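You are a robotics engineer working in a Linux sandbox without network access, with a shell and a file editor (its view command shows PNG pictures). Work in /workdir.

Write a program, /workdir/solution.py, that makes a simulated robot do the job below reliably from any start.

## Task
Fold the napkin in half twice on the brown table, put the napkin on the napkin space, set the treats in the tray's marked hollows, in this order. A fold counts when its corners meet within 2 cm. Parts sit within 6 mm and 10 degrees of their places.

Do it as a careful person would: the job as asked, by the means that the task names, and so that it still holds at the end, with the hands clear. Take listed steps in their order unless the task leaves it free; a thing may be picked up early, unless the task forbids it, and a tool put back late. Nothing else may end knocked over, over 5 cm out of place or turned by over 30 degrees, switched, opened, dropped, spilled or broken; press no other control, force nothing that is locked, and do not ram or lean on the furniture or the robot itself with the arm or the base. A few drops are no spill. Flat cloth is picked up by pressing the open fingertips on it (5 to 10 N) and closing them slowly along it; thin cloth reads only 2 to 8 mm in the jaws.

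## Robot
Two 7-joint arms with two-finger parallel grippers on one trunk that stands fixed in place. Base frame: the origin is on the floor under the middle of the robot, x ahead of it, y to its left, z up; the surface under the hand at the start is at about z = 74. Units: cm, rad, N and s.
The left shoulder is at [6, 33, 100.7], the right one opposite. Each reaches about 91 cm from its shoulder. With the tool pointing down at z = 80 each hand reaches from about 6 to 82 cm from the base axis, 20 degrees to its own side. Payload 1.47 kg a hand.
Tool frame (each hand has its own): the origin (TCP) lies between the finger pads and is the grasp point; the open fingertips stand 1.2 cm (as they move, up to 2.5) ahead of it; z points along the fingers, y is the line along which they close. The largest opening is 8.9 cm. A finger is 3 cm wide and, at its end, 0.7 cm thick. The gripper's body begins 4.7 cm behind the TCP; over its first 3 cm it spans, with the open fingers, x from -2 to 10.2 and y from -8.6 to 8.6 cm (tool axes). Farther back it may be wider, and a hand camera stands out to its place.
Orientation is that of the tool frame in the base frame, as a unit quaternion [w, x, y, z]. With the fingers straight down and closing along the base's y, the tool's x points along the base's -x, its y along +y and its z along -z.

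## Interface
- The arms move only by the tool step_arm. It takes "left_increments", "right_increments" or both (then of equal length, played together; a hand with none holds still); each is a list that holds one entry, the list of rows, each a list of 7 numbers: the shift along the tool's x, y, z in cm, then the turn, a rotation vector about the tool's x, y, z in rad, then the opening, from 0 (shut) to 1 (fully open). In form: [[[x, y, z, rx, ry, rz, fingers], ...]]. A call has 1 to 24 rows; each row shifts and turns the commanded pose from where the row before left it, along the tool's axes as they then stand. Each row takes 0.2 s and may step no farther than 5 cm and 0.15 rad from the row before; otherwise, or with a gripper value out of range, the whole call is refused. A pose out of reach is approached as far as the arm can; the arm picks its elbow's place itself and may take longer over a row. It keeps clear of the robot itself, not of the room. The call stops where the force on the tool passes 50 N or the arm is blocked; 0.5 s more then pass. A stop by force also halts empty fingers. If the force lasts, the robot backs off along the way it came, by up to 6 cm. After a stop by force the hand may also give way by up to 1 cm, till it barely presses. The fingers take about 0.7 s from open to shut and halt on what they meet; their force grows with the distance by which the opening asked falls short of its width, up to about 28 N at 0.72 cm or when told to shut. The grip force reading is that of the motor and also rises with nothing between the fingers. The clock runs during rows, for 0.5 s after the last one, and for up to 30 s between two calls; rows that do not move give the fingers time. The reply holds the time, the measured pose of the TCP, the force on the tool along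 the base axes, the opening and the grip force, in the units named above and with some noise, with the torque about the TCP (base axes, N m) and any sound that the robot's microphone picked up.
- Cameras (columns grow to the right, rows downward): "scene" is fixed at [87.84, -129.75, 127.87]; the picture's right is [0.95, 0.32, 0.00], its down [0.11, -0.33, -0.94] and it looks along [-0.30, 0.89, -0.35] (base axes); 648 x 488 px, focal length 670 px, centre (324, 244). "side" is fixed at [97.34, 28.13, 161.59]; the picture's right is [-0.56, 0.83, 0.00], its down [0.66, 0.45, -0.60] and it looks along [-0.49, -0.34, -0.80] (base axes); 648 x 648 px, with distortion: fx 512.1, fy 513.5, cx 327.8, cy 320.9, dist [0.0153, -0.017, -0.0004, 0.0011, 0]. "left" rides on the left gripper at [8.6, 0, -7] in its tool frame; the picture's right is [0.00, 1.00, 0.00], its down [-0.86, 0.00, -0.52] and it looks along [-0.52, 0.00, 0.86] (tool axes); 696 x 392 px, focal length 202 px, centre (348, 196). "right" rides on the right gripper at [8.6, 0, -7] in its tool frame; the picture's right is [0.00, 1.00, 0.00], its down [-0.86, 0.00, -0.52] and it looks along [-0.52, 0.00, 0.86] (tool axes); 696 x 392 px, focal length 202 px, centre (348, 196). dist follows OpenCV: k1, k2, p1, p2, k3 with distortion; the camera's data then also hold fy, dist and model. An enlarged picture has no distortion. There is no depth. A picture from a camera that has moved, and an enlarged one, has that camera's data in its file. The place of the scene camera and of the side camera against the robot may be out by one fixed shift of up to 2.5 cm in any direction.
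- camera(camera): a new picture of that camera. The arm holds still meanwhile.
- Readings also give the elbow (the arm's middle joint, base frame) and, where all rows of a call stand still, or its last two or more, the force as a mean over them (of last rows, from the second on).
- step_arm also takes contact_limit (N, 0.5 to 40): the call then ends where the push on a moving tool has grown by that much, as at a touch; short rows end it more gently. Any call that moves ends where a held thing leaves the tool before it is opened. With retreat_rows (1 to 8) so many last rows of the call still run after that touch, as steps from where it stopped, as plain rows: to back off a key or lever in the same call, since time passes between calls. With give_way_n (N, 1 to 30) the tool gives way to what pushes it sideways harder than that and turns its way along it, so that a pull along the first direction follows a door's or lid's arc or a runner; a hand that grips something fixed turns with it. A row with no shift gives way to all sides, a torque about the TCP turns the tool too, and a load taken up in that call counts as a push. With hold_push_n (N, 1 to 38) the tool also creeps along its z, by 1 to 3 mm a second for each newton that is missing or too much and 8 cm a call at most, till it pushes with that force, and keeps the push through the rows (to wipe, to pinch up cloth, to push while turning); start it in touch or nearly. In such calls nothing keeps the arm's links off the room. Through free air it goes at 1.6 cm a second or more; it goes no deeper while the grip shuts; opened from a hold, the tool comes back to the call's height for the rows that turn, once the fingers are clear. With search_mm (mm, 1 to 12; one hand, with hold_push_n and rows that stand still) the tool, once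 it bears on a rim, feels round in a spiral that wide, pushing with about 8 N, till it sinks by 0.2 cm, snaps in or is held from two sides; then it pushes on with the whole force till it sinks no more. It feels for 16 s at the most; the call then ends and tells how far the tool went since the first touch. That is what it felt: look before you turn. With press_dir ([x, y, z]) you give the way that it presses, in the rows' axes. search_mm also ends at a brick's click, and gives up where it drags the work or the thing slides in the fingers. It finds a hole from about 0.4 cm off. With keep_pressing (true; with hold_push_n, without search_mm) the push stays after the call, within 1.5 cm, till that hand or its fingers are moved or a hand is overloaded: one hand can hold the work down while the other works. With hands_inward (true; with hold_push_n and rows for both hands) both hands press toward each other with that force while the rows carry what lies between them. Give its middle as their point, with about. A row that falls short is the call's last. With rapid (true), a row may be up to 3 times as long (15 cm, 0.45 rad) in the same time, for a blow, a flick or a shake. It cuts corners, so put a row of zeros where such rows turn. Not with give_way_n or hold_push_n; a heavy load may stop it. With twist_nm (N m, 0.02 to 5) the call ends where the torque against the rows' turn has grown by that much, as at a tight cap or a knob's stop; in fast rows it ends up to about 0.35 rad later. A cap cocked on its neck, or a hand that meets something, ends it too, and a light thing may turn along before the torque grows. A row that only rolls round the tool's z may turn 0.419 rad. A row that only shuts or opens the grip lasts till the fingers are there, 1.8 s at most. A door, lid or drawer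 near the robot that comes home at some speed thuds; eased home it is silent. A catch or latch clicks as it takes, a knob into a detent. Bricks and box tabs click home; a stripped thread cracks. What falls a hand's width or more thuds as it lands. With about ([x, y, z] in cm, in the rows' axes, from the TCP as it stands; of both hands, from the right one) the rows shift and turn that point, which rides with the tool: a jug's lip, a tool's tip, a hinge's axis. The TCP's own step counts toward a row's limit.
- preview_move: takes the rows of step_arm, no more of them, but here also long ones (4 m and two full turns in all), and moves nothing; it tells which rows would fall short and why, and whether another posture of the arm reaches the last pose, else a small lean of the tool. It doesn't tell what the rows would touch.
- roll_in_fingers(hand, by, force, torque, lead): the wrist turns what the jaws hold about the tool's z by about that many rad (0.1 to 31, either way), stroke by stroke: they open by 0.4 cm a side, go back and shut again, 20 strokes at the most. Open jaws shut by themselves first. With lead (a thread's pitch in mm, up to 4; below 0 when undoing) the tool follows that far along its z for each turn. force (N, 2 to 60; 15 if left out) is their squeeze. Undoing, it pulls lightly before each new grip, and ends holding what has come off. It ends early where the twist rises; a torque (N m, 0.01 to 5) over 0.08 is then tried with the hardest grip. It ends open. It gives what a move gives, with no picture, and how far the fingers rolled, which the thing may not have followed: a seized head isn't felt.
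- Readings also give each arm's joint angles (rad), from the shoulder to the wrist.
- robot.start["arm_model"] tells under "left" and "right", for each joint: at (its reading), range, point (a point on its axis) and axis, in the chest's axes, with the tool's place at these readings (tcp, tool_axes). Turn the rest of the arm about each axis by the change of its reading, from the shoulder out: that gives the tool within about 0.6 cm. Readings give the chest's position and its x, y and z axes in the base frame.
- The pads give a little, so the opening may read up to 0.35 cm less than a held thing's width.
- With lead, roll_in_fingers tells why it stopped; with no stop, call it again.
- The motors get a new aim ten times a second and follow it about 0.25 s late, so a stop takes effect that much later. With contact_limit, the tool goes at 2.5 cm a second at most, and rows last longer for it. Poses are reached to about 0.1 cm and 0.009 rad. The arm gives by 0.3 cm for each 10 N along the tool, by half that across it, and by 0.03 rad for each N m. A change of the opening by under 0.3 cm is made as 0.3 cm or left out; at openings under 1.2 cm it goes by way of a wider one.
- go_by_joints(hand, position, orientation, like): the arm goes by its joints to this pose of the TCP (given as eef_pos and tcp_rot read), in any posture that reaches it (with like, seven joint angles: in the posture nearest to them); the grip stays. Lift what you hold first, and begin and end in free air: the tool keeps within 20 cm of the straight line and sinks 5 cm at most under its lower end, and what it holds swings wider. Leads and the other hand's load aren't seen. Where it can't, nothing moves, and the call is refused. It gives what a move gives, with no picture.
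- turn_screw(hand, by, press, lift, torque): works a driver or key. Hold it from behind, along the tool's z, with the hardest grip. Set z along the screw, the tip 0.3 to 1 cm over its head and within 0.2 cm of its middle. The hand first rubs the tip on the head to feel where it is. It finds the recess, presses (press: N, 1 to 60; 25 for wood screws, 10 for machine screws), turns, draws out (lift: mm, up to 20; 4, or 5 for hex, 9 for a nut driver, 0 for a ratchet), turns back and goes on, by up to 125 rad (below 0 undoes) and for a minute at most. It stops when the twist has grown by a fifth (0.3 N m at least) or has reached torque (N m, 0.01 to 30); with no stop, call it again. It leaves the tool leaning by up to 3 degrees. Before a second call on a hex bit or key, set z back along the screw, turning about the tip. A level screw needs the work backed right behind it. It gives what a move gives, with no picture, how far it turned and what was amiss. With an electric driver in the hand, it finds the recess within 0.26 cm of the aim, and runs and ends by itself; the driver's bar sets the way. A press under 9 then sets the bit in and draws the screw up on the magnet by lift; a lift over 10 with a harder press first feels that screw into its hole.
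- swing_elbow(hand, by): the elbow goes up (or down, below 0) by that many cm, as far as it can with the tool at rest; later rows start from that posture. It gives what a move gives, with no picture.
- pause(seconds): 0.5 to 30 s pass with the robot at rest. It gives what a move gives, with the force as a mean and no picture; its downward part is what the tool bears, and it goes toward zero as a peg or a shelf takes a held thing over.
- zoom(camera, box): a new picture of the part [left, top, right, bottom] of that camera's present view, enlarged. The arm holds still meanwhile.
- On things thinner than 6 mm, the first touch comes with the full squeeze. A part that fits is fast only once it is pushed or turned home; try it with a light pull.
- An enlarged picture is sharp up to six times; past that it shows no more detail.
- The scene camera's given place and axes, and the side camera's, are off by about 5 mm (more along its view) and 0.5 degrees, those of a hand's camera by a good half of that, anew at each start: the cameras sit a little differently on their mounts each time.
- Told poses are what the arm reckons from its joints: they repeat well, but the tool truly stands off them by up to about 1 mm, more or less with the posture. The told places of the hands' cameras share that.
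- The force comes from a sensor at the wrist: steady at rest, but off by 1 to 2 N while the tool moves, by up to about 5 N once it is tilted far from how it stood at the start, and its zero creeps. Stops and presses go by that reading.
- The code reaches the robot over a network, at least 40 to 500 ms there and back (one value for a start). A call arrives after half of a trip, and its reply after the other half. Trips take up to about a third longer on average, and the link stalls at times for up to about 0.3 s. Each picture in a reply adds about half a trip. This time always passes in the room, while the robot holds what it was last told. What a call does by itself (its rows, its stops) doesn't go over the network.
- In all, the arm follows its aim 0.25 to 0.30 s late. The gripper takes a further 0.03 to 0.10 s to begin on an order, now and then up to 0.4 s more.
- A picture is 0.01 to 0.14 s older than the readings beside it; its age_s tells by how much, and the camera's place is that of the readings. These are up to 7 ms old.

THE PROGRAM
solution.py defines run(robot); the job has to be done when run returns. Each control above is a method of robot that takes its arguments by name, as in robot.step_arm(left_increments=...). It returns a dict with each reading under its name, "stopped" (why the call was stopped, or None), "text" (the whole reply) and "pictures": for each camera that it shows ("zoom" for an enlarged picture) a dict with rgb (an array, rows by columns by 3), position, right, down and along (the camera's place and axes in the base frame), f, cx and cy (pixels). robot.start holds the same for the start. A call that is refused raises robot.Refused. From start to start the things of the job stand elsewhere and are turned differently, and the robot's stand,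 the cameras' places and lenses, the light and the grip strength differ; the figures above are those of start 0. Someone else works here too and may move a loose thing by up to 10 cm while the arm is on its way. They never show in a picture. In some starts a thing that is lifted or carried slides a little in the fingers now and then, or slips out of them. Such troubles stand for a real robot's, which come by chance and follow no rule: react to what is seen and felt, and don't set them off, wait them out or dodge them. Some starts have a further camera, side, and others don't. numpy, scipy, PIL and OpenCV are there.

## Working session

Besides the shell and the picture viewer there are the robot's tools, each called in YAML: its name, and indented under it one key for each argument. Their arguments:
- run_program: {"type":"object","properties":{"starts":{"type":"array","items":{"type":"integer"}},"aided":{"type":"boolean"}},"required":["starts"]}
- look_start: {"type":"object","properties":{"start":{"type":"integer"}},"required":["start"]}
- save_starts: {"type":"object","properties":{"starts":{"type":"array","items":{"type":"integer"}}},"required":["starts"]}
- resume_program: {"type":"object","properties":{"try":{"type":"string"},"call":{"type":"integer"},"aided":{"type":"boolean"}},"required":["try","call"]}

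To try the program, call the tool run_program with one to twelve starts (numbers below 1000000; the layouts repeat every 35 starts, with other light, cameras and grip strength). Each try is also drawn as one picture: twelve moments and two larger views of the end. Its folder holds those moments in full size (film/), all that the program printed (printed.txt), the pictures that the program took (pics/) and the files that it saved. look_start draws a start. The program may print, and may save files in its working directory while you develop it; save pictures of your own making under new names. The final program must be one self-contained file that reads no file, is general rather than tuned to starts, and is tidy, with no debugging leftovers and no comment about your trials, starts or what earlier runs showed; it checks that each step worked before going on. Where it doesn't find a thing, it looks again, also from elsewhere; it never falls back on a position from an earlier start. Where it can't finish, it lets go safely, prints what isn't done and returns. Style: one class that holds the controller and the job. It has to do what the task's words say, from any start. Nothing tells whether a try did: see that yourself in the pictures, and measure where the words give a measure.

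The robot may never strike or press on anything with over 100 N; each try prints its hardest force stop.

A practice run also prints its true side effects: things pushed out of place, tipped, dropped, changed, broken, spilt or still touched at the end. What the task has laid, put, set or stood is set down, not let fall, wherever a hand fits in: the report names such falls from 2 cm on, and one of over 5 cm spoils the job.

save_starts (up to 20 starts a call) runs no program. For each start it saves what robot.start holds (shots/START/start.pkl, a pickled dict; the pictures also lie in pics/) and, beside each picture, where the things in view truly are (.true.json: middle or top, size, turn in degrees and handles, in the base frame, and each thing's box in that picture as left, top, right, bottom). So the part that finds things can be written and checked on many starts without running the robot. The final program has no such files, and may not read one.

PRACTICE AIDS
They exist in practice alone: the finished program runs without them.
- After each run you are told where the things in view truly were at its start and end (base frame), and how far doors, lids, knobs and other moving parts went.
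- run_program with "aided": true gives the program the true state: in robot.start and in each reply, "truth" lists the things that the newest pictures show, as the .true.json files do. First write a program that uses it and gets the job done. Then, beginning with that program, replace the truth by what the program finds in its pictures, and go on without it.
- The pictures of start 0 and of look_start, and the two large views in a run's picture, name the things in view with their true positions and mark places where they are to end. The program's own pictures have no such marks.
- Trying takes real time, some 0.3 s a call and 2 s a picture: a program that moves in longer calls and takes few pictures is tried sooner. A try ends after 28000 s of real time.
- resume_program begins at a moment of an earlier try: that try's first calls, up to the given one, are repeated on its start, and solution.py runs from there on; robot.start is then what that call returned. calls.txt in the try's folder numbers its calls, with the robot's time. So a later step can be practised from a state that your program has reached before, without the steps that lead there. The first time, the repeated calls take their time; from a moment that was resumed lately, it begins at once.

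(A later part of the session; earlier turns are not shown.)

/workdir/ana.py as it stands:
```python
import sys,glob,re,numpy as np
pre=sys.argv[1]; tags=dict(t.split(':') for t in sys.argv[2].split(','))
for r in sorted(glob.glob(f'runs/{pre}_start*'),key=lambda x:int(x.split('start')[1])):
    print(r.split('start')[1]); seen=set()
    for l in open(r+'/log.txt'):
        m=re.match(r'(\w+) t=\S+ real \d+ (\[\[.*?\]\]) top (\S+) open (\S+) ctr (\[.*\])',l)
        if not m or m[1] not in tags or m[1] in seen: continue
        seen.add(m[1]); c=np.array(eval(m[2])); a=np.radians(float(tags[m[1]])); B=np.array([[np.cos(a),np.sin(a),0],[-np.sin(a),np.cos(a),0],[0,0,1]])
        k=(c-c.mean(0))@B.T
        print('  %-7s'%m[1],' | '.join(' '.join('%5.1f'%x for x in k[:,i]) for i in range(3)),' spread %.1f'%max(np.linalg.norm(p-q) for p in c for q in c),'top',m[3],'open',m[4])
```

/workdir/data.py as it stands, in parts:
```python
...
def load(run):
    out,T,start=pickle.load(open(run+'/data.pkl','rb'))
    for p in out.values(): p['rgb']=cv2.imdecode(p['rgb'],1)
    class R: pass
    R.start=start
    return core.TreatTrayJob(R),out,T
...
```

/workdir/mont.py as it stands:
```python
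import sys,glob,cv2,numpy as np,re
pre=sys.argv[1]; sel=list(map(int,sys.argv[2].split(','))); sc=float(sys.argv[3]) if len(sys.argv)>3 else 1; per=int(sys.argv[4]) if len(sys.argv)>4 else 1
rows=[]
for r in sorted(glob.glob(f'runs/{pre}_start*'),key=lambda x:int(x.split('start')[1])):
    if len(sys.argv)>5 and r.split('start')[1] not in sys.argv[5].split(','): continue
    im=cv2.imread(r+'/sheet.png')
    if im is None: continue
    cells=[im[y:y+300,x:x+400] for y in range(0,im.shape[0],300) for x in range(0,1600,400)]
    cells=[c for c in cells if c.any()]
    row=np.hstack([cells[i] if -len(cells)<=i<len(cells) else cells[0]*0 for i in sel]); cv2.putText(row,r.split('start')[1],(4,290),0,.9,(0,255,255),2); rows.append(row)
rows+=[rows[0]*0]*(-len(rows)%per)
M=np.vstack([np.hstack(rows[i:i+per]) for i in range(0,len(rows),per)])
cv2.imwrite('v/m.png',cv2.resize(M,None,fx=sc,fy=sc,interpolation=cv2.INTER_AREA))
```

```bash
cd /workdir && cat src/h_treats.py; ls runs | tail -15; grep -h -E "SHORT|STOP" runs/024_*/log.txt | cut -c1-200 | head -40
```

```text
    # ---------------------------------------------------------------- treats

    def hunt(self, name, spot):
        """Enter where a wide view of a spot shows the treat, on the table or astray on the tray."""
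        view = self.look('right', at(spot, TABLE), 30, 48)
        self.find_tray(view, self.tray[0], 12)
        if name in self.note_treats(view, spot):
            return True
        astray = self.find_treat(view, name, spot, 30, TRAY_TOP, self.on_tray)
        if astray:
            self.treats[name] = astray
        return bool(astray)

    def locate(self, name):
        """Look at a treat from straight above, hunting for it if it is not where it was last seen."""
        last = [None, self.treats[name][0]] if name in self.treats else []
        for spot in last + [(70, -30), (66, 0), (62, -55), self.tray[0], (48, 25)]:
            if spot is not None and not self.hunt(name, spot):
                continue
            for _ in range(3):
                near = self.treats[name][0]
                floor = self.floor_under(name, near)
                view = self.look('right', at(near, floor + TREATS[name].level), 14, 28)
                found = self.find_treat(view, name, near, 13, floor)
                if not found:
                    break
                self.treats[name] = found
                if apart(found[0], near) < 2.5 and floor == self.floor_under(name, found[0]):
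                    return found
        raise Failed('I cannot find it')

    def floor_under(self, name, point):
        if not self.on_tray(point):
            return TABLE
        in_space = (point - self.tray[0]) @ heading(self.tray[1]) < 1.3
        return TRAY_FLOOR + 0.5 if in_space or apart(point, self.hollow(name, 0)) < 1.3 else TRAY_TOP

    @staticmethod
    def holding_pose(name, centre, floor, side, lean, roll=0.):
        """Pose of the hand round a treat that stands on a floor, with the camera on the given side."""
        treat = TREATS[name]
        axes = turn(heading(side), roll) @ leaning(side + 180, lean) @ pointing_down(side)
        lowest = np.abs(axes[2]) @ [1.3, treat.width / 2 + 0.5, tip_ahead(treat.width)]
        contact = at(centre, floor + min(treat.level, treat.grip + 1.5))
        return contact + axes[:, 2] * (floor + treat.grip + lowest - contact[2]) / axes[2, 2], axes

    def best_hold(self, name, centre, floor, axis, leans, rolls=(0,)):
        """The (merit, side, lean, roll) that is within reach and keeps the hand farthest from the other treats."""
        out, obstacles = self.outward('right', centre), self.obstacles(name)
        swings = [wrap(axis + k - out) for k in (0, 180)] if name == 'carrot' else range(-120, 121, 10)
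        options = []
        for swing, lean, roll in itertools.product(swings, leans, rolls):
            position, axes = self.holding_pose(name, centre, floor, out + swing, lean, roll)
            strain = max(self.strain('right', position + z * UP, axes) for z in (0, 8)) + max(abs(swing) - 155, 0)
            room = clearance(position, axes, TREATS[name].width + 2, obstacles)
            merit = min(room, 2.5) - 3 * strain - abs(swing) / 200 - abs(lean - 14) / 30 - abs(roll) / 20
            options.append((merit, out + swing, lean, roll))
        return max(options)

    def plan_pick(self, name):
        centre, angle = self.treats[name]
        rolls = (0, -8, 8, -16, 16, -24, 24) if name == 'carrot' else (0,)
        return self.best_hold(name, centre, self.floor_under(name, centre), angle, (2, 8, 14, 20, 26, 32), rolls)

    def holds(self, name):
        treat = TREATS[name]
        return treat.squeeze + 0.12 < self.width('right') < treat.width + 0.6 and self.now['right_finger_force'] > 1.5

    def pick(self, name):
        """Take a treat; gives the hand's lean, or None if it has to be tried afresh."""
        treat = TREATS[name]
        centre, angle = self.locate(name)
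        floor = self.floor_under(name, centre)
        _, side, lean, roll = self.plan_pick(name)
        position, axes = self.holding_pose(name, centre, floor, side, lean, roll)
        wide = treat.width + 2.2
        if not self.travel('right', position + (treat.height - treat.grip + 3) * UP, axes, wide):
            return None
        view = self.shoot('right', centre, 8)
        fits = [self.snap(view, treat.outline, feature, centre, angle) for feature in treat.features]
        self.note('again', name, [(share, again - centre) for share, again, _ in fits])
        if not any(share > 0.5 and apart(again, centre) < 0.7 for share, again, _ in fits):
            return None
        self.move('right', position, step=0.5, contact_limit=8)
        if self.is_at('right', position, axes):
            self.set_opening('right', treat.squeeze + np.array([1.6, 1.2, 0.8, 0.4, 0, 0]))
            if self.holds(name):
                return lean
        self.let_go(wide)
        return None

    def set_opening(self, hand, openings):
        position, axes = self.pose(hand)
        self.follow([{hand: (position, axes, opening)} for opening in openings])

    def let_go(self, opening):
        position, axes = self.pose('right')
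        self.set_opening('right', [*np.linspace(self.width('right'), opening, 5)[1:], opening])
        self.follow([{'right': (position + z * UP, axes, None)} for z in (1, 3, 11)], step=3)

    def lowest_route(self, name, start, end):
        """Path for a held treat that bends round the others, and the level to keep its underside at."""
        others, share = self.obstacles(name), np.linspace(0, 1, 13)[:, None]
        lowest = TRAY_TOP + 1.5 if len(self.treats) == len(TREATS) else TABLE + 6
        routes = []
        for bend in 0, -4, 4, -8, 8, -12, 12:
            path = start + share * (end - start) + bend * np.sin(np.pi * share) * heading(bearing(end - start) + 90)
            gaps = np.linalg.norm(others[:, None, :2] - path[None, 2:-2, :2], axis=2).min(1)
            level = max(lowest, others[gaps < (8.5 if name == 'carrot' else 6.5), 2].max(initial=0) + 1.2,
                        others[gaps < 12, 2].max(initial=0) - 4)
            far = max(apart(point, self.shoulder('right')) - apart(start, self.shoulder('right')) for point in path)
            if bend == 0 or (far < 2 and path[:, 0].min() > end[0] - 2):
                routes.append((level + 0.1 * abs(bend), level, path))
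        return min(routes, key=lambda route: route[0])[1:]

    def carry(self, name, target, floor):
        """Carry the held treat low, to above the pose in which it would stand on the floor."""
        start, axes = self.pose('right')
        level, path = self.lowest_route(name, start, target[0])
        height = level + target[0][2] - floor
        swings = [wrap(bearing(a[:, 0]) - self.outward('right', p)) for p, a in ((start, axes), target)]
        lean = np.degrees(np.arcsin(target[1][2, 0]))
        route = [(start + 0.7 * UP, axes), (at(start, height), axes)] if start[2] < height - 0.7 else []
        for share, point in zip(np.linspace(0, 1, 13)[2::2], path[2::2]):
            side = self.outward('right', point) + np.interp(share, (0, 1), swings)
            route.append((at(point, height), leaning(side + 180, lean) @ pointing_down(side)))
        self.follow([{'right': (*pose, None)} for pose in route], step=2.5)

    def seat(self, name, lean):
        """Carry the held treat to its hollow and set it down there; False if it is lost on the way."""
        origin = self.pose('right')
        floor = TRAY_TOP if name == 'carrot' else TRAY_FLOOR
        for _ in range(5):
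            hollow = self.hollow(name, 0)
            side = self.best_hold(name, hollow, floor, self.tray[1] + 90, (lean,))[1]
            self.carry(name, self.holding_pose(name, hollow, floor, side, lean), floor)
            for rise in 0, 7, 14:
                if rise:
                    self.move('right', self.pose('right')[0] + 7 * UP)
                if not self.holds(name):
                    self.treats[name] = at(self.pose('right')[0], TABLE + TREATS[name].level), 0.
                    return False
                if self.find_tray(self.shoot('right', at(hollow, TRAY_TOP), 18 + rise), self.tray[0], 12):
                    break
            if apart(hollow, self.hollow(name, 0)) < 1:
                break
        if name == 'carrot':
            side += wrap(self.tray[1] + 90 - side, 180)
        position, axes = self.holding_pose(name, self.hollow(name, 0), floor, side, lean)
        self.follow([{'right': (at(position, z), axes, None)} for z in (self.pose('right')[0][2], position[2] + 2.4)], step=2)
        self.move('right', position - 0.3 * UP, axes, step=0.15, contact_limit=4)
        high = self.pose('right')[0][2] - position[2]
        self.note('down', name, high, self.width('right'))
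        if high > 1.6 and not self.now['stopped'] and self.holds(name):
            self.put_down(name, origin)
            return False
        if 0.75 < high < 1.6 and name in ('pie', 'milk') and self.holds(name):
            still = [[[0, 0, 0, 0, 0, 0, self.opening['right'] / FULL_OPENING]] * 3]
            self.call('step_arm', right_increments=still, hold_push_n=5, search_mm=5, press_dir=(-axes[2]).tolist())
            self.note('search', self.pose('right')[0] - position)
        self.treats[name] = self.hollow(name, TRAY_FLOOR + TREATS[name].level), self.tray[1] + 90
        self.let_go(TREATS[name].width + 1.8)
        return True

    def put_down(self, name, origin):
        """Take the held treat back to where it was picked up."""
        self.carry(name, origin, self.floor_under(name, origin[0]))
        self.move('right', origin[0] - 0.3 * UP, origin[1], step=0.3, contact_limit=4)
        self.let_go(TREATS[name].width + 1.8)

    def sits(self, view, name):
        """Whether a picture of the tray shows the treat in its hollow."""
        hollow = self.hollow(name, TRAY_FLOOR + TREATS[name].level)
        found = self.find_treat(view, name, hollow, 3, TRAY_FLOOR)
        self.note('sits', name, found and (found[0] - hollow, wrap(found[1] - self.tray[1] - 90, 180)))
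        return bool(found) and apart(found[0], hollow) < (0.38 if name == 'carrot' else 0.48)

    def inspect(self, names):
        """Look which of these treats sit in their hollows; a doubtful one gets a second look from right above."""
        view = self.view_tray(10, 36)
        self.seated |= set(names)
        for name in [name for name in names if not self.sits(view, name)]:
            view = self.look('right', self.hollow(name, TRAY_FLOOR + TREATS[name].level), 20, 34, 30)
            self.find_tray(view, self.tray[0], 12)
            if not self.sits(view, name):
                self.seated.remove(name)

    def refresh(self, names):
        """Look again where these treats stand, from further places while some are not seen."""
        known = [self.treats[name][0] for name in names if name in self.treats]
        unseen = {name for name in names if name not in self.treats or not self.on_tray(self.treats[name][0])}
        for spot in [np.mean(known, axis=0) if known else (68, -22), (70, -38), (68, -6)]:
            if unseen:
                unseen -= self.note_treats(self.look('right', at(spot, TABLE), 30, 46), spot)

    def set_treats(self):
        tries = dict.fromkeys(TREATS, 0)
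        while waiting := [name for name in TREATS if name not in self.seated and tries[name] < 7]:
            self.refresh(waiting)
            name = max(waiting, key=lambda n: min(self.plan_pick(n)[0], 0.8) - tries[n] / 2 if n in self.treats else 0)
            tries[name] += 1
            try:
                lean = self.pick(name)
                self.note('picked', name, lean, self.width('right'), self.now['right_finger_force'])
                if lean is not None and self.seat(name, lean):
                    self.inspect([name, *self.seated])
            except Failed as trouble:
                print(f'The {name}: {trouble}.')
                tries[name] += 2

    def note(self, *a):
        pass

023_start6
023_start7
023_start8
024_start114
024_start149
024_start184
024_start219
024_start254
024_start289
024_start324
024_start359
024_start394
024_start44
024_start79
024_start9
STOPPED step_arm stopped in row 18 (right hand): the held thing left the tool; the commanded pose is now the measured one time_s: 51.5 | left_eef_pos: [44.24, 25.92, 76.82] | left_tcp_rot: [0.072, 0.5
SHORT left 6.6 0.42 11 time_s: 64.2 | left_eef_pos: [31.74, 21.56, 84.28] | left_tcp_rot: [0.189, 0.576, 0.786, 0.123] | left_ft_force: [-0.1, -0.4, 0.1] | left_torque: [0.05, 0.0, 0.03] | left_grip_w
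SHORT right 5.8 0.37 11 time_s: 64.2 | left_eef_pos: [31.74, 21.56, 84.28] | left_tcp_rot: [0.189, 0.576, 0.786, 0.123] | left_ft_force: [-0.1, -0.4, 0.1] | left_torque: [0.05, 0.0, 0.03] | left_grip_
SHORT left 7.6 0.37 7 time_s: 65.9 | left_eef_pos: [32.91, 21.94, 83.96] | left_tcp_rot: [0.173, 0.574, 0.794, 0.102] | left_ft_force: [-0.3, -0.4, -0.1] | left_torque: [0.06, -0.03, 0.03] | left_grip
SHORT right 7.5 0.27 7 time_s: 65.9 | left_eef_pos: [32.91, 21.94, 83.96] | left_tcp_rot: [0.173, 0.574, 0.794, 0.102] | left_ft_force: [-0.3, -0.4, -0.1] | left_torque: [0.06, -0.03, 0.03] | left_gri
SHORT left 5.4 0.31 13 time_s: 67.0 | left_eef_pos: [32.55, 21.76, 82.74] | left_tcp_rot: [0.153, 0.576, 0.799, 0.081] | left_ft_force: [-0.3, -0.5, 0.1] | left_torque: [0.07, -0.02, 0.04] | left_grip
SHORT right 5.7 0.19 13 time_s: 67.0 | left_eef_pos: [32.55, 21.76, 82.74] | left_tcp_rot: [0.153, 0.576, 0.799, 0.081] | left_ft_force: [-0.3, -0.5, 0.1] | left_torque: [0.07, -0.02, 0.04] | left_gri
SHORT right 0.6 0.0 10 time_s: 45.4 | left_eef_pos: [52.33, 28.98, 90.78] | left_tcp_rot: [0.066, 0.573, 0.815, -0.053] | left_ft_force: [0.8, -1.1, 0.2] | left_torque: [-0.01, 0.04, 0.0] | left_grip_
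SHORT left 9.0 0.43 10 time_s: 55.8 | left_eef_pos: [31.63, 21.48, 82.1] | left_tcp_rot: [0.192, 0.575, 0.786, 0.123] | left_ft_force: [0.3, 0.2, 0.1] | left_torque: [-0.03, 0.05, -0.02] | left_grip_w
SHORT right 7.0 0.33 10 time_s: 55.8 | left_eef_pos: [31.63, 21.48, 82.1] | left_tcp_rot: [0.192, 0.575, 0.786, 0.123] | left_ft_force: [0.3, 0.2, 0.1] | left_torque: [-0.03, 0.05, -0.02] | left_grip_
SHORT left 5.0 0.27 7 time_s: 58.2 | left_eef_pos: [34.58, 22.52, 82.2] | left_tcp_rot: [0.143, 0.575, 0.803, 0.066] | left_ft_force: [-0.2, 0.0, 0.0] | left_torque: [0.0, -0.03, 0.0] | left_grip_widt
SHORT right 5.9 0.16 7 time_s: 58.2 | left_eef_pos: [34.58, 22.52, 82.2] | left_tcp_rot: [0.143, 0.575, 0.803, 0.066] | left_ft_force: [-0.2, 0.0, 0.0] | left_torque: [0.0, -0.03, 0.0] | left_grip_wid
SHORT left 7.6 0.24 13 time_s: 59.5 | left_eef_pos: [33.85, 22.15, 81.25] | left_tcp_rot: [0.13, 0.576, 0.805, 0.052] | left_ft_force: [0.0, 0.3, 0.1] | left_torque: [-0.04, 0.01, -0.01] | left_grip_w
SHORT right 7.3 0.11 13 time_s: 59.5 | left_eef_pos: [33.85, 22.15, 81.25] | left_tcp_rot: [0.13, 0.576, 0.805, 0.052] | left_ft_force: [0.0, 0.3, 0.1] | left_torque: [-0.04, 0.01, -0.01] | left_grip_
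SHORT left 2.9 0.03 18 time_s: 58.4 | left_eef_pos: [36.56, 19.0, 79.0] | left_tcp_rot: [0.16, 0.573, 0.8, 0.081] | left_ft_force: [0.2, -0.3, 0.1] | left_torque: [0.02, 0.03, 0.03] | left_grip_width:
SHORT right 2.0 0.0 18 time_s: 58.4 | left_eef_pos: [36.56, 19.0, 79.0] | left_tcp_rot: [0.16, 0.573, 0.8, 0.081] | left_ft_force: [0.2, -0.3, 0.1] | left_torque: [0.02, 0.03, 0.03] | left_grip_width:
SHORT left 12.9 0.32 9 time_s: 60.6 | left_eef_pos: [36.58, 19.0, 79.01] | left_tcp_rot: [0.161, 0.573, 0.8, 0.08] | left_ft_force: [0.1, -0.4, 0.2] | left_torque: [0.04, 0.03, 0.03] | left_grip_width
SHORT right 13.4 0.34 9 time_s: 60.6 | left_eef_pos: [36.58, 19.0, 79.01] | left_tcp_rot: [0.161, 0.573, 0.8, 0.08] | left_ft_force: [0.1, -0.4, 0.2] | left_torque: [0.04, 0.03, 0.03] | left_grip_widt
SHORT right 0.7 0.01 10 time_s: 52.4 | left_eef_pos: [52.36, 29.29, 91.28] | left_tcp_rot: [0.072, 0.574, 0.814, -0.054] | left_ft_force: [0.3, -0.5, 0.1] | left_torque: [-0.05, 0.0, 0.01] | left_grip
SHORT left 8.9 0.34 9 time_s: 61.9 | left_eef_pos: [31.83, 21.8, 82.25] | left_tcp_rot: [0.165, 0.579, 0.793, 0.09] | left_ft_force: [0.1, -0.2, 0.1] | left_torque: [0.04, 0.02, 0.02] | left_grip_widt
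SHORT right 6.1 0.23 9 time_s: 61.9 | left_eef_pos: [31.83, 21.8, 82.25] | left_tcp_rot: [0.165, 0.579, 0.793, 0.09] | left_ft_force: [0.1, -0.2, 0.1] | left_torque: [0.04, 0.02, 0.02] | left_grip_wid
SHORT left 6.3 0.31 6 time_s: 63.4 | left_eef_pos: [32.76, 22.04, 82.22] | left_tcp_rot: [0.154, 0.579, 0.797, 0.077] | left_ft_force: [0.2, 0.1, 0.3] | left_torque: [-0.01, 0.03, 0.01] | left_grip_wi
SHORT right 7.1 0.16 6 time_s: 63.4 | left_eef_pos: [32.76, 22.04, 82.22] | left_tcp_rot: [0.154, 0.579, 0.797, 0.077] | left_ft_force: [0.2, 0.1, 0.3] | left_torque: [-0.01, 0.03, 0.01] | left_grip_w
SHORT left 6.3 0.26 13 time_s: 64.4 | left_eef_pos: [32.42, 21.82, 81.34] | left_tcp_rot: [0.138, 0.578, 0.802, 0.062] | left_ft_force: [0.2, 0.1, 0.6] | left_torque: [0.0, 0.05, 0.0] | left_grip_widt
SHORT right 6.2 0.11 13 time_s: 64.4 | left_eef_pos: [32.42, 21.82, 81.34] | left_tcp_rot: [0.138, 0.578, 0.802, 0.062] | left_ft_force: [0.2, 0.1, 0.6] | left_torque: [0.0, 0.05, 0.0] | left_grip_wid
SHORT right 0.6 0.01 11 time_s: 64.2 | left_eef_pos: [52.24, 25.02, 91.83] | left_tcp_rot: [0.071, 0.569, 0.817, -0.053] | left_ft_force: [0.0, -1.4, -0.3] | left_torque: [-0.08, -0.12, 0.0] | left_gr
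SHORT left 2.9 0.04 20 time_s: 68.6 | left_eef_pos: [35.95, 19.17, 79.01] | left_tcp_rot: [0.159, 0.578, 0.796, 0.078] | left_ft_force: [0.0, -1.9, -0.8] | left_torque: [-0.1, -0.12, -0.03] | left_gri
SHORT right 2.0 0.01 20 time_s: 68.6 | left_eef_pos: [35.95, 19.17, 79.01] | left_tcp_rot: [0.159, 0.578, 0.796, 0.078] | left_ft_force: [0.0, -1.9, -0.8] | left_torque: [-0.1, -0.12, -0.03] | left_gr
SHORT left 12.8 0.32 9 time_s: 70.2 | left_eef_pos: [35.94, 19.25, 79.05] | left_tcp_rot: [0.161, 0.578, 0.796, 0.081] | left_ft_force: [-0.7, 0.4, -0.6] | left_torque: [-0.04, -0.13, -0.02] | left_gr
SHORT right 13.5 0.35 9 time_s: 70.2 | left_eef_pos: [35.94, 19.25, 79.05] | left_tcp_rot: [0.161, 0.578, 0.796, 0.081] | left_ft_force: [-0.7, 0.4, -0.6] | left_torque: [-0.04, -0.13, -0.02] | left_g
SHORT right 0.6 0.0 11 time_s: 59.1 | left_eef_pos: [52.18, 29.06, 91.81] | left_tcp_rot: [0.071, 0.569, 0.818, -0.052] | left_ft_force: [1.0, -1.7, 0.3] | left_torque: [0.06, 0.08, -0.01] | left_grip
SHORT left 7.9 0.35 20 time_s: 54.2 | left_eef_pos: [39.01, 20.16, 82.09] | left_tcp_rot: [0.194, 0.573, 0.786, 0.128] | left_ft_force: [0.6, -2.9, -0.1] | left_torque: [0.07, 0.05, 0.03] | left_grip_
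SHORT right 6.6 0.28 20 time_s: 54.2 | left_eef_pos: [39.01, 20.16, 82.09] | left_tcp_rot: [0.194, 0.573, 0.786, 0.128] | left_ft_force: [0.6, -2.9, -0.1] | left_torque: [0.07, 0.05, 0.03] | left_grip
SHORT left 12.1 0.44 15 time_s: 56.0 | left_eef_pos: [39.02, 20.2, 82.09] | left_tcp_rot: [0.195, 0.572, 0.786, 0.13] | left_ft_force: [0.6, -0.5, -0.2] | left_torque: [0.05, 0.06, 0.04] | left_grip_w
SHORT right 12.1 0.6 15 time_s: 56.0 | left_eef_pos: [39.02, 20.2, 82.09] | left_tcp_rot: [0.195, 0.572, 0.786, 0.13] | left_ft_force: [0.6, -0.5, -0.2] | left_torque: [0.05, 0.06, 0.04] | left_grip_w
STOPPED step_arm stopped in row 4 (right hand): the held thing left the tool; the commanded pose is now the measured one time_s: 58.0 | left_eef_pos: [41.67, 20.63, 82.61] | left_tcp_rot: [0.104, 0.57
SHORT left 5.4 0.11 8 time_s: 58.0 | left_eef_pos: [41.67, 20.63, 82.61] | left_tcp_rot: [0.104, 0.573, 0.813, -0.005] | left_ft_force: [0.2, -0.2, -0.5] | left_torque: [0.03, -0.02, 0.01] | left_grip
SHORT right 4.6 0.15 8 time_s: 58.0 | left_eef_pos: [41.67, 20.63, 82.61] | left_tcp_rot: [0.104, 0.573, 0.813, -0.005] | left_ft_force: [0.2, -0.2, -0.5] | left_torque: [0.03, -0.02, 0.01] | left_gri
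SHORT right 0.7 0.01 23 time_s: 29.3 | left_eef_pos: [54.76, 36.43, 92.25] | left_tcp_rot: [0.001, 0.984, 0.176, -0.002] | left_ft_force: [0.0, 0.2, 0.0] | left_torque: [-0.04, 0.0, 0.02] | left_grip_
SHORT right 0.7 0.01 10 time_s: 52.1 | left_eef_pos: [52.16, 29.03, 91.28] | left_tcp_rot: [0.07, 0.572, 0.816, -0.051] | left_ft_force: [0.5, -1.6, 0.2] | left_torque: [-0.05, -0.03, -0.01] | left_gr
```

```bash
cd /workdir && python mont.py 024 1,2,3,4 1 1 9,44,289 && python ana.py 024 open:20,hang2:20,laid2:20,open2:20 | head -20; for s in 9 44; do echo == $s; cut -c1-260 runs/024_start$s/log.txt; done
```

```text
9
  open     16.1 -15.7 -16.0  15.6 |   0.1  -0.1  -0.1   0.2 |  -0.0  -0.0   0.0   0.0  spread 32.1 top 75.5 open 0.5
  hang2    -0.1  -0.0  -0.6   0.7 |  -0.4   0.1  -0.2   0.5 |  -0.5   0.5   0.1  -0.0  spread 1.4 top 91.1 open 0.07
  laid2     0.7  -0.5  -0.4   0.1 |  -0.4   0.7   0.1  -0.3 |  -0.1   0.0  -0.1   0.2  spread 1.6 top 78.5 open 0.19
  open2     0.8  -0.5  -0.3   0.0 |  -0.4   0.6   0.2  -0.4 |  -0.1   0.0  -0.1   0.2  spread 1.6 top 75.8 open 0.24
44
  open     16.2 -15.7 -16.0  15.4 |   0.1  -0.0  -0.1   0.0 |   0.3  -0.0  -0.1  -0.1  spread 32.2 top 75.2 open 0.5
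  hang2     1.1  -1.1  -0.5   0.5 |   0.4   0.0   0.0  -0.5 |   0.2   0.2  -0.4   0.0  spread 2.2 top 90.4 open 0.06
  laid2    -0.1  -0.4   0.5  -0.0 |   0.6  -0.0  -0.3  -0.3 |   0.2  -0.2  -0.1  -0.1  spread 1.0 top 77.9 open 0.19
  open2    -0.1  -0.3   0.5  -0.1 |   0.6   0.0  -0.3  -0.3 |   0.2  -0.1  -0.0  -0.0  spread 1.1 top 75.6 open 0.23
79
  open     16.1 -15.8 -16.1  15.8 |   0.2  -0.1  -0.2   0.2 |  -0.0  -0.0   0.0   0.0  spread 32.3 top 75.4 open 0.48
  hang2    -0.0   0.1  -0.8   0.7 |  -0.7  -0.1   0.7   0.1 |  -0.4   0.1  -0.2   0.5  spread 1.8 top 90.7 open 0.09
  laid2     0.6  -0.2   0.1  -0.4 |  -0.7   0.6   0.9  -0.8 |  -0.1   0.1  -0.1   0.2  spread 1.8 top 78.0 open 0.21
  open2     0.6  -0.2   0.1  -0.4 |  -0.7   0.6   0.9  -0.8 |  -0.1   0.0  -0.1   0.1  spread 1.7 top 77.0 open 0.22
114
  open     16.0 -15.4 -16.3  15.7 |  -0.2   0.3  -0.0  -0.1 |   0.0   0.4  -0.2  -0.2  spread 32.4 top 75.9 open 0.5
  hang2     1.5  -1.8  -0.5   0.8 |  -0.9   0.4   0.5  -0.0 |  -0.3   0.9  -0.3  -0.4  spread 3.7 top 90.5 open 0.1
  laid2     0.7  -2.4   0.8   0.8 |   0.2  -0.8   0.4   0.1 |   0.1  -0.1   0.0   0.0  spread 3.4 top 77.5 open 0.19
  open2     0.8  -2.3   0.8   0.8 |   0.3  -0.8   0.4   0.1 |   0.2  -0.1  -0.0  -0.0  spread 3.4 top 76.5 open 0.21
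== 9
pinch t=21.4 dt=59.9 None [] 
   left [44.87, 33.34, 76.58] F[0.6, -0.2, 5.6] w0.14 gf27.9 q[-0.19, 0.15, 0.17, 2.55, -0.05, 0.44, 1.61] 
   right [45.05, 5.47, 76.51] F[-1.0, -0.2, 8.0] w0.14 gf27.9 q[0.44, 0.58, 0.36, 1.92, -0.31, 0.7, -0.59]
open t=33.9 real 166 [[63.8, 14.1, 74.0], [34.0, 3.0, 74.0], [33.7, 2.9, 74.1], [63.3, 14.0, 74.1]] top 75.5 open 0.5 ctr [46.2, 15.4, 74.2]
pre2 t=39.5 dt=6.0 None [] 
   left [43.55, 21.98, 76.6] F[-0.4, 0.0, 0.0] w8.89 gf0.0 q[-0.4, 0.16, 0.63, 2.62, 0.16, 0.31, 2.0] 
   right [48.25, 9.54, 76.65] F[0.1, -0.1, 0.7] w8.89 gf0.1 q[0.51, 0.67, 0.26, 1.75, 0.0, 0.68, 1.92]
pinch t=44.7 dt=44.8 None [] 
   left [43.73, 21.92, 76.75] F[-1.6, -0.1, 7.0] w0.22 gf28.5 q[-0.39, 0.16, 0.63, 2.61, 0.16, 0.3, 1.99] 
   right [48.34, 9.75, 76.72] F[-0.8, 0.0, 6.8] w0.22 gf27.9 q[0.52, 0.68, 0.26, 1.74, 0.0, 0.67, 1.92]
pinch t=44.7 real 221 [[59.7, 12.4, 74.0], [38.6, 4.7, 74.0], [38.3, 4.4, 74.1], [59.4, 12.8, 74.1]] top 77.6 open 0.36 ctr [46.4, 15.5, 74.5]
hang2 t=47.5 real 249 [[56.8, 11.4, 75.9], [56.7, 11.9, 76.9], [56.3, 11.4, 76.6], [57.2, 12.5, 76.4]] top 91.1 open 0.07 ctr [54.5, 18.5, 83.7]
laid2 t=52.0 real 301 [[51.6, 9.8, 74.0], [50.1, 10.4, 74.1], [50.4, 9.9, 74.0], [51.0, 9.7, 74.3]] top 78.5 open 0.19 ctr [41.7, 13.9, 74.8]
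open2 t=54.8 real 327 [[51.6, 9.8, 74.0], [50.1, 10.3, 74.1], [50.4, 10.0, 74.0], [50.9, 9.6, 74.3]] top 75.8 open 0.24 ctr [41.3, 13.7, 74.3]
flat t=60.1 real 353 [[51.5, 9.8, 74.0], [50.0, 10.3, 74.1], [50.4, 10.0, 74.0], [50.6, 9.6, 74.3]] top 75.7 open 0.24 ctr [41.1, 13.6, 74.3]
== 44
pinch t=14.5 dt=26.0 None [] 
   left [44.81, 33.4, 76.53] F[-0.9, 1.4, 6.1] w0.16 gf25.5 q[-0.15, 0.15, 0.13, 2.55, -0.05, 0.44, 1.6] 
   right [45.08, 5.51, 76.57] F[-1.1, 0.1, 7.1] w0.16 gf26.4 q[0.46, 0.57, 0.34, 1.92, -0.29, 0.69, -0.61]
open t=27.2 real 120 [[58.6, 32.4, 74.4], [28.7, 21.4, 74.1], [28.4, 21.2, 74.0], [57.9, 32.1, 74.0]] top 75.2 open 0.5 ctr [46.0, 19.9, 74.2]
pre2 t=33.2 dt=5.2 None [] 
   left [43.77, 25.72, 76.76] F[-0.3, 0.1, 0.2] w8.88 gf0.1 q[0.01, 0.12, 0.16, 2.62, 0.4, 0.35, 1.71] 
   right [48.26, 13.42, 76.51] F[0.4, 0.8, -0.1] w8.88 gf0.1 q[0.51, 0.77, 0.34, 1.61, -0.12, 0.74, 2.05]
pinch t=38.5 dt=40.2 None [] 
   left [43.85, 25.62, 76.76] F[0.0, -0.7, 5.8] w0.2 gf25.5 q[0.01, 0.12, 0.16, 2.62, 0.41, 0.35, 1.7] 
   right [48.51, 13.53, 76.77] F[-1.1, -1.1, 8.7] w0.2 gf26.0 q[0.51, 0.77, 0.34, 1.61, -0.11, 0.72, 2.05]
pinch t=38.5 real 171 [[53.6, 31.2, 74.1], [33.0, 23.0, 74.1], [32.6, 22.7, 74.0], [54.1, 30.6, 74.0]] top 77.4 open 0.36 ctr [46.1, 20.0, 74.4]
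SHORT right 0.8 0.01 10 time_s: 41.7 | left_eef_pos: [52.23, 28.97, 90.37] | left_tcp_rot: [0.069, 0.571, 0.816, -0.052] | left_ft_force: [0.1, -0.5, -0.3] | left_torque: [-0.02, -0.01, 0.0] | left_grip_width: 0.2 | left_finger_force: 25.9 | left_joint angles:
hang2 t=41.7 real 208 [[51.8, 30.6, 76.9], [49.9, 29.5, 76.9], [50.5, 29.7, 76.3], [51.6, 29.6, 76.7]] top 90.4 open 0.06 ctr [54.3, 23.2, 83.5]
laid2 t=46.2 real 256 [[45.3, 28.2, 74.4], [45.2, 27.5, 74.0], [46.1, 27.6, 74.1], [45.6, 27.4, 74.1]] top 77.9 open 0.19 ctr [41.8, 18.4, 74.7]
open2 t=49.5 real 289 [[45.2, 28.1, 74.3], [45.2, 27.5, 74.0], [46.1, 27.5, 74.1], [45.5, 27.3, 74.1]] top 75.6 open 0.23 ctr [41.5, 18.3, 74.3]
flat t=55.1 real 322 [[45.0, 28.1, 74.2], [45.1, 27.5, 74.0], [46.0, 27.6, 74.1], [45.4, 27.3, 74.1]] top 75.7 open 0.23 ctr [41.4, 18.3, 74.3]
```

View /workdir/v/m.png

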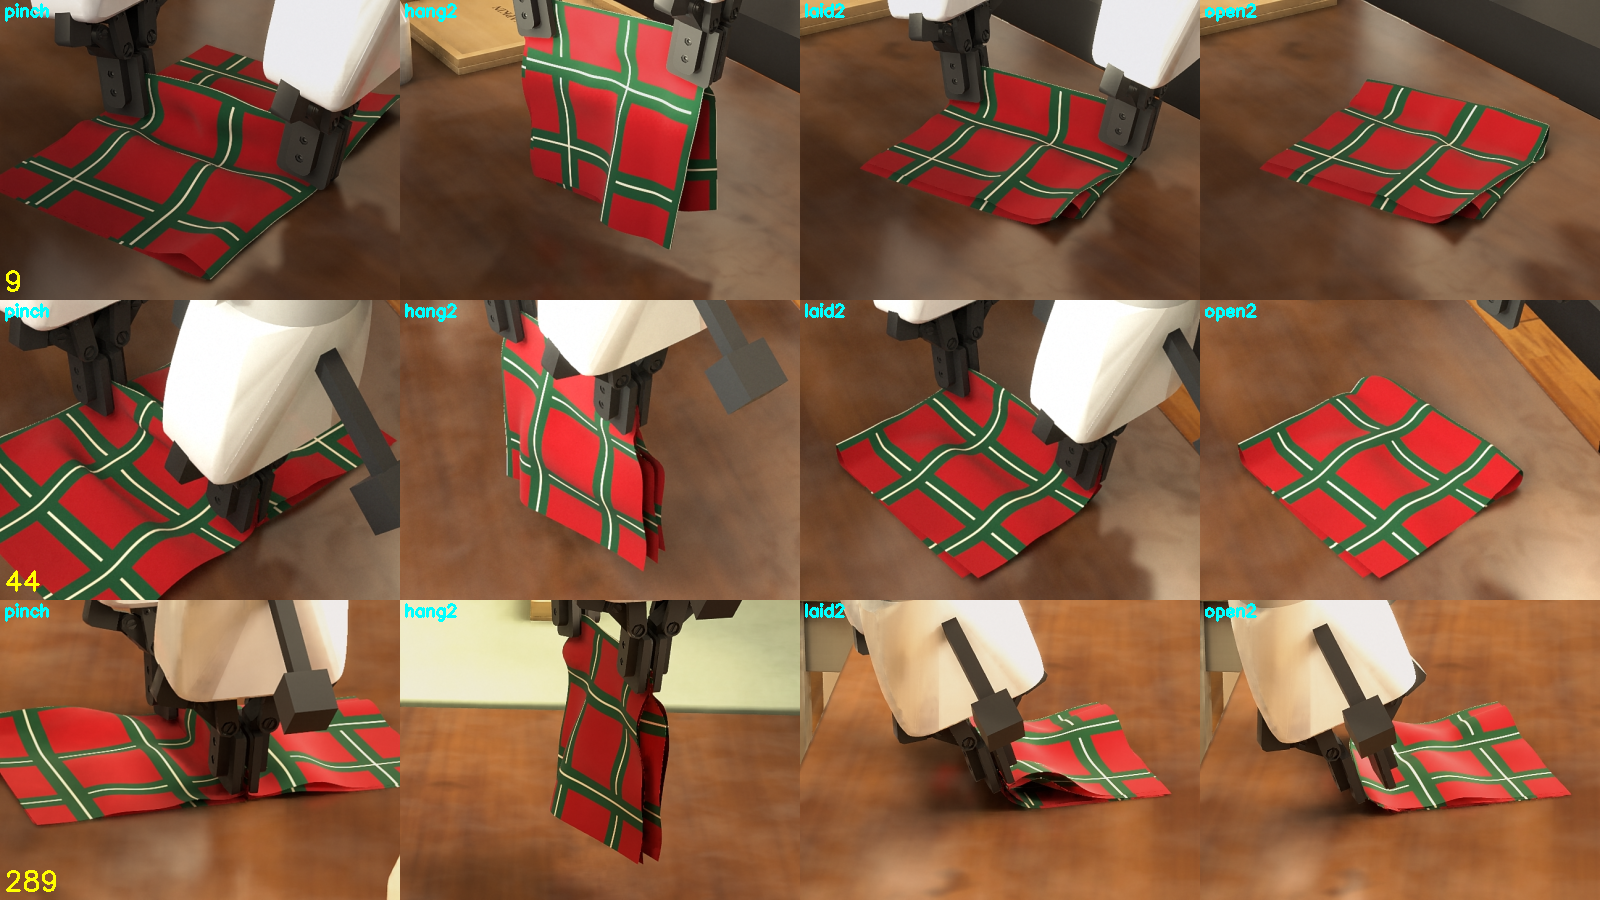

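```bash
cd /workdir && cat runs/014_start9/solution.py; python - <<'E'
import json
t=json.load(open('shots/9/pics/000_scene.true.json')) if 0 else None
import glob
f=glob.glob('shots/9/**/*scene.true.json',recursive=True)[0]
for t in json.load(open(f))['things'] if isinstance(json.load(open(f)),dict) else json.load(open(f)): print({k:v for k,v in t.items() if k in('name','centre','turn','yaw','size')})
E
```

```text
import sys; sys.path.insert(0,'/workdir')
from dev import *
# iron, extra, w2, half, tau, final mode
V=[(0,8,7,6.2,8,'in'),(1,8,7,6.2,8,'flip'),(0,4,7,6.2,8,'tilt'),(1,4,7,6.2,8,'in'),(0,8,6.3,6.2,8,'flip'),(0,8,7,6.5,5,'tilt')]
H=('left','right')
def run(robot):
    d=Dev(robot); d.setup(); v=V[(d.start_no()-9)//35]; iron,ex,w2,half,tau,mode=v; w=4.5
    c=np.array(d.nap()['own_corners']); M=c.mean(0); C=M+[0,0,5]
    u=c[0]+c[3]-c[1]-c[2]; phi=np.degrees(np.arctan2(u[1],u[0]))
    P=pair(at(M,92),phi,14,0,True)
    for h in H: d.joints(h,*P[h][:2])
    d.both([pair(at(M,z),phi,14,0,True) for z in(79,74.6)],w/8.89)
    ws=d.press(H,w); Lh=16-w/2; p1=20; e=dirv(p1+90); pts=laypts(M+e*5.5+[3,-2,0],e,Lh)
    L=[pair(at(M,pts[0][2]),phi,14,0,True)]+[pair(at(M+(pts[0]-M)*f,pts[0][2]),phi+(p1-phi)*f,14,0,True) for f in np.linspace(0,1,9)[1:]]
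    d.both(L,step=2.5); d.snap('hang',C)
    d.both([pair(p,p1,14,0,True) for p in pts[1:]],step=2.5); d.show('laid')
    E=pair(pts[-1],p1,14,0,True)
    d.both([withg(E,g) for g in(.15,.3,.45,.45)]+[pair(pts[-1]+e*2+UP*1.5,p1,14,0,True),pair(pts[-1]+e*3+UP*14,p1,14,0,True)])
    d.snap('open',C); c=d.oc
    u=c[0]+c[3]-c[1]-c[2]; p2=np.degrees(np.arctan2(u[1],u[0]))+90; M=c.mean(0)+dirv(p2)*7.7; log('M from release',M-pts[-1],p2)
    if iron:
        P=pair(M,p2,0,0); K=c.mean(0)+dirv(p2)*14.6
        def ir(s,z): return {h:(at(K+dirv(p2-90)*(s-(0 if h=='left' else 16)),z+2.5),P[h][1],None) for h in H}
        d.both([{h:(d.pose(h)[0],P[h][1],None) for h in H}],2/8.89,turn=.15)
        for s in(13.33,8,2.67):
            d.both([ir(s,78),ir(s,74.5)]); d.press(H,2,push=10,n=1,to=2,pre=1); d.both([ir(s,78)])
        d.both([ir(2.67,88)])
    d.snap('iron',C)
    P=pair(at(M,88),p2,12,tau)
    d.both([{'left':(d.pose('left')[0]+[0,8,0],d.pose('left')[1],None),'right':(d.pose('right')[0]+[0,-16,0],d.pose('right')[1],None)}])
    d.both([P,pair(at(M,80),p2,half,tau),pair(at(M,74.8-2.5+ext(w2)),p2,half,tau)],w2/8.89,turn=.15); d.show('pre2')
    ws+=d.press(H,w2,n=10)
    e=dirv(p2+90); Lh=16-w2/2; pts=laypts(M+e*(13-w2/2),e,Lh,zend=75.5)
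    pts=[p-e*(ex-2) for p in pts]+[pts[-1],pts[-1]-UP*.5]
    d.both([pair(p,p2,half,tau) for p in [at(M,pts[0][2]),pts[0]]],step=2.5); d.snap('hang2',C)
    d.both([pair(p,p2,half,tau) for p in pts[1:]],step=2.); d.snap('laid2',C,16)
    E=pair(pts[-1],p2,half,tau)
    d.both([withg(E,g) for g in(.15,.3,.45,.45)]+[pair(pts[-1]+e*2+UP*2,p2,half,tau),pair(pts[-1]+e*3+UP*12,p2,half+3,tau)])
    d.snap('open2',pts[-1]-e*4,14); c=d.oc; s2=spread(c)
    K=np.array(d.ctr)+e*7.7; u=dirv(p2); log('K from release',(K-pts[-1])@e,(K-pts[-1])@u)
    d.go('left',[45,48,100],step=5); h='right'
    def run1(L,**k): d.path({h:L},**k)
    w=4.; t=38; I=at(K+e*1.5,74.1+.7*np.sin(np.radians(t))); G=I-e*3.5
    d.joints(h,*tilted(I+UP*14,e,t,u,w)[:2])
    run1([tilted(I+UP*z,e,t,u,w) for z in(6,0)]); run1([tilted(G,e,t,u,w)],step=.7); d.show('scoop'); d.snap('down',K,12)
    run1([tilted(G,e,t,u,x) for x in list(np.linspace(w,0,9)[1:])+[0,0]])
    ws.append(d.last['right_grip_width'])
    F=lambda p,e=e,u=u:tilted(p,e,0,u)
    run1([F(at(G-e*5,82)),F(at(G-e*7,92))],step=2.5); d.snap('hang3',at(G-e*7,86),14)
    T=np.array([40.6,-24.9,74.8]); e3=dirv(0 if mode=='flip' else 180); Lh=13.8; end=T+e3*(Lh-8.8)
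    pts=[p+UP*.8 for p in laypts(end,e3,Lh,extra=1,zend=75.2)]
    tl=[0,0]+list(np.linspace(0,30 if mode=='tilt' else 0,len(pts)-1)[1:])
    G=lambda p,t=tl[-1]:tilted(p,e3,t,dirv(90))
    run1([G(at(pts[0],93),0)],step=3.5); run1([G(p,t) for p,t in zip(pts,tl)],step=2.); d.snap('laid3',T,16)
    E=G(pts[-1])
    run1([(E[0],E[1],g) for g in(.12,.2,.3,.3)]+[G(pts[-1]+e3*2+UP*2)[:2]+(None,),G(pts[-1]+e3*3+UP*12)[:2]+(None,)])
    d.snap('end',T,16); d.snap('end',T,16,'side'); c=d.oc
    print(v,ws,'fold2',s2,'end',spread(c),'real %.0f'%(time.time()-d.t0))
{'name': 'napkin', 'centre': [44.9, 19.4, 74.2]}
{'name': 'brown table', 'size': [123.0, 68.0], 'yaw': -90.0}
{'name': 'napkin space', 'size': [20.8, 20.8], 'yaw': -90.0}
{'name': 'wooden treat tray', 'centre': [40.6, -34.0, 74.9], 'size': [41.3, 23.0, 1.8], 'yaw': -90.0}
{'name': 'small milk bottle', 'centre': [58.3, -16.3, 79.2], 'size': [4.8, 4.8, 10.4], 'yaw': -78.0}
{'name': 'mince pie', 'centre': [67.8, -21.0, 75.4], 'size': [5.5, 5.5, 2.9], 'yaw': -178.0}
{'name': 'small orange', 'centre': [61.1, -39.9, 76.2], 'size': [5.6, 5.6, 4.4], 'yaw': 114.0}
{'name': 'small apple', 'centre': [58.9, -31.1, 76.4], 'size': [5.5, 5.5, 4.8], 'yaw': -89.0}
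{'name': 'carrot', 'centre': [68.6, -6.7, 75.1], 'size': [2.5, 2.5, 11.6], 'yaw': 22.0}
```

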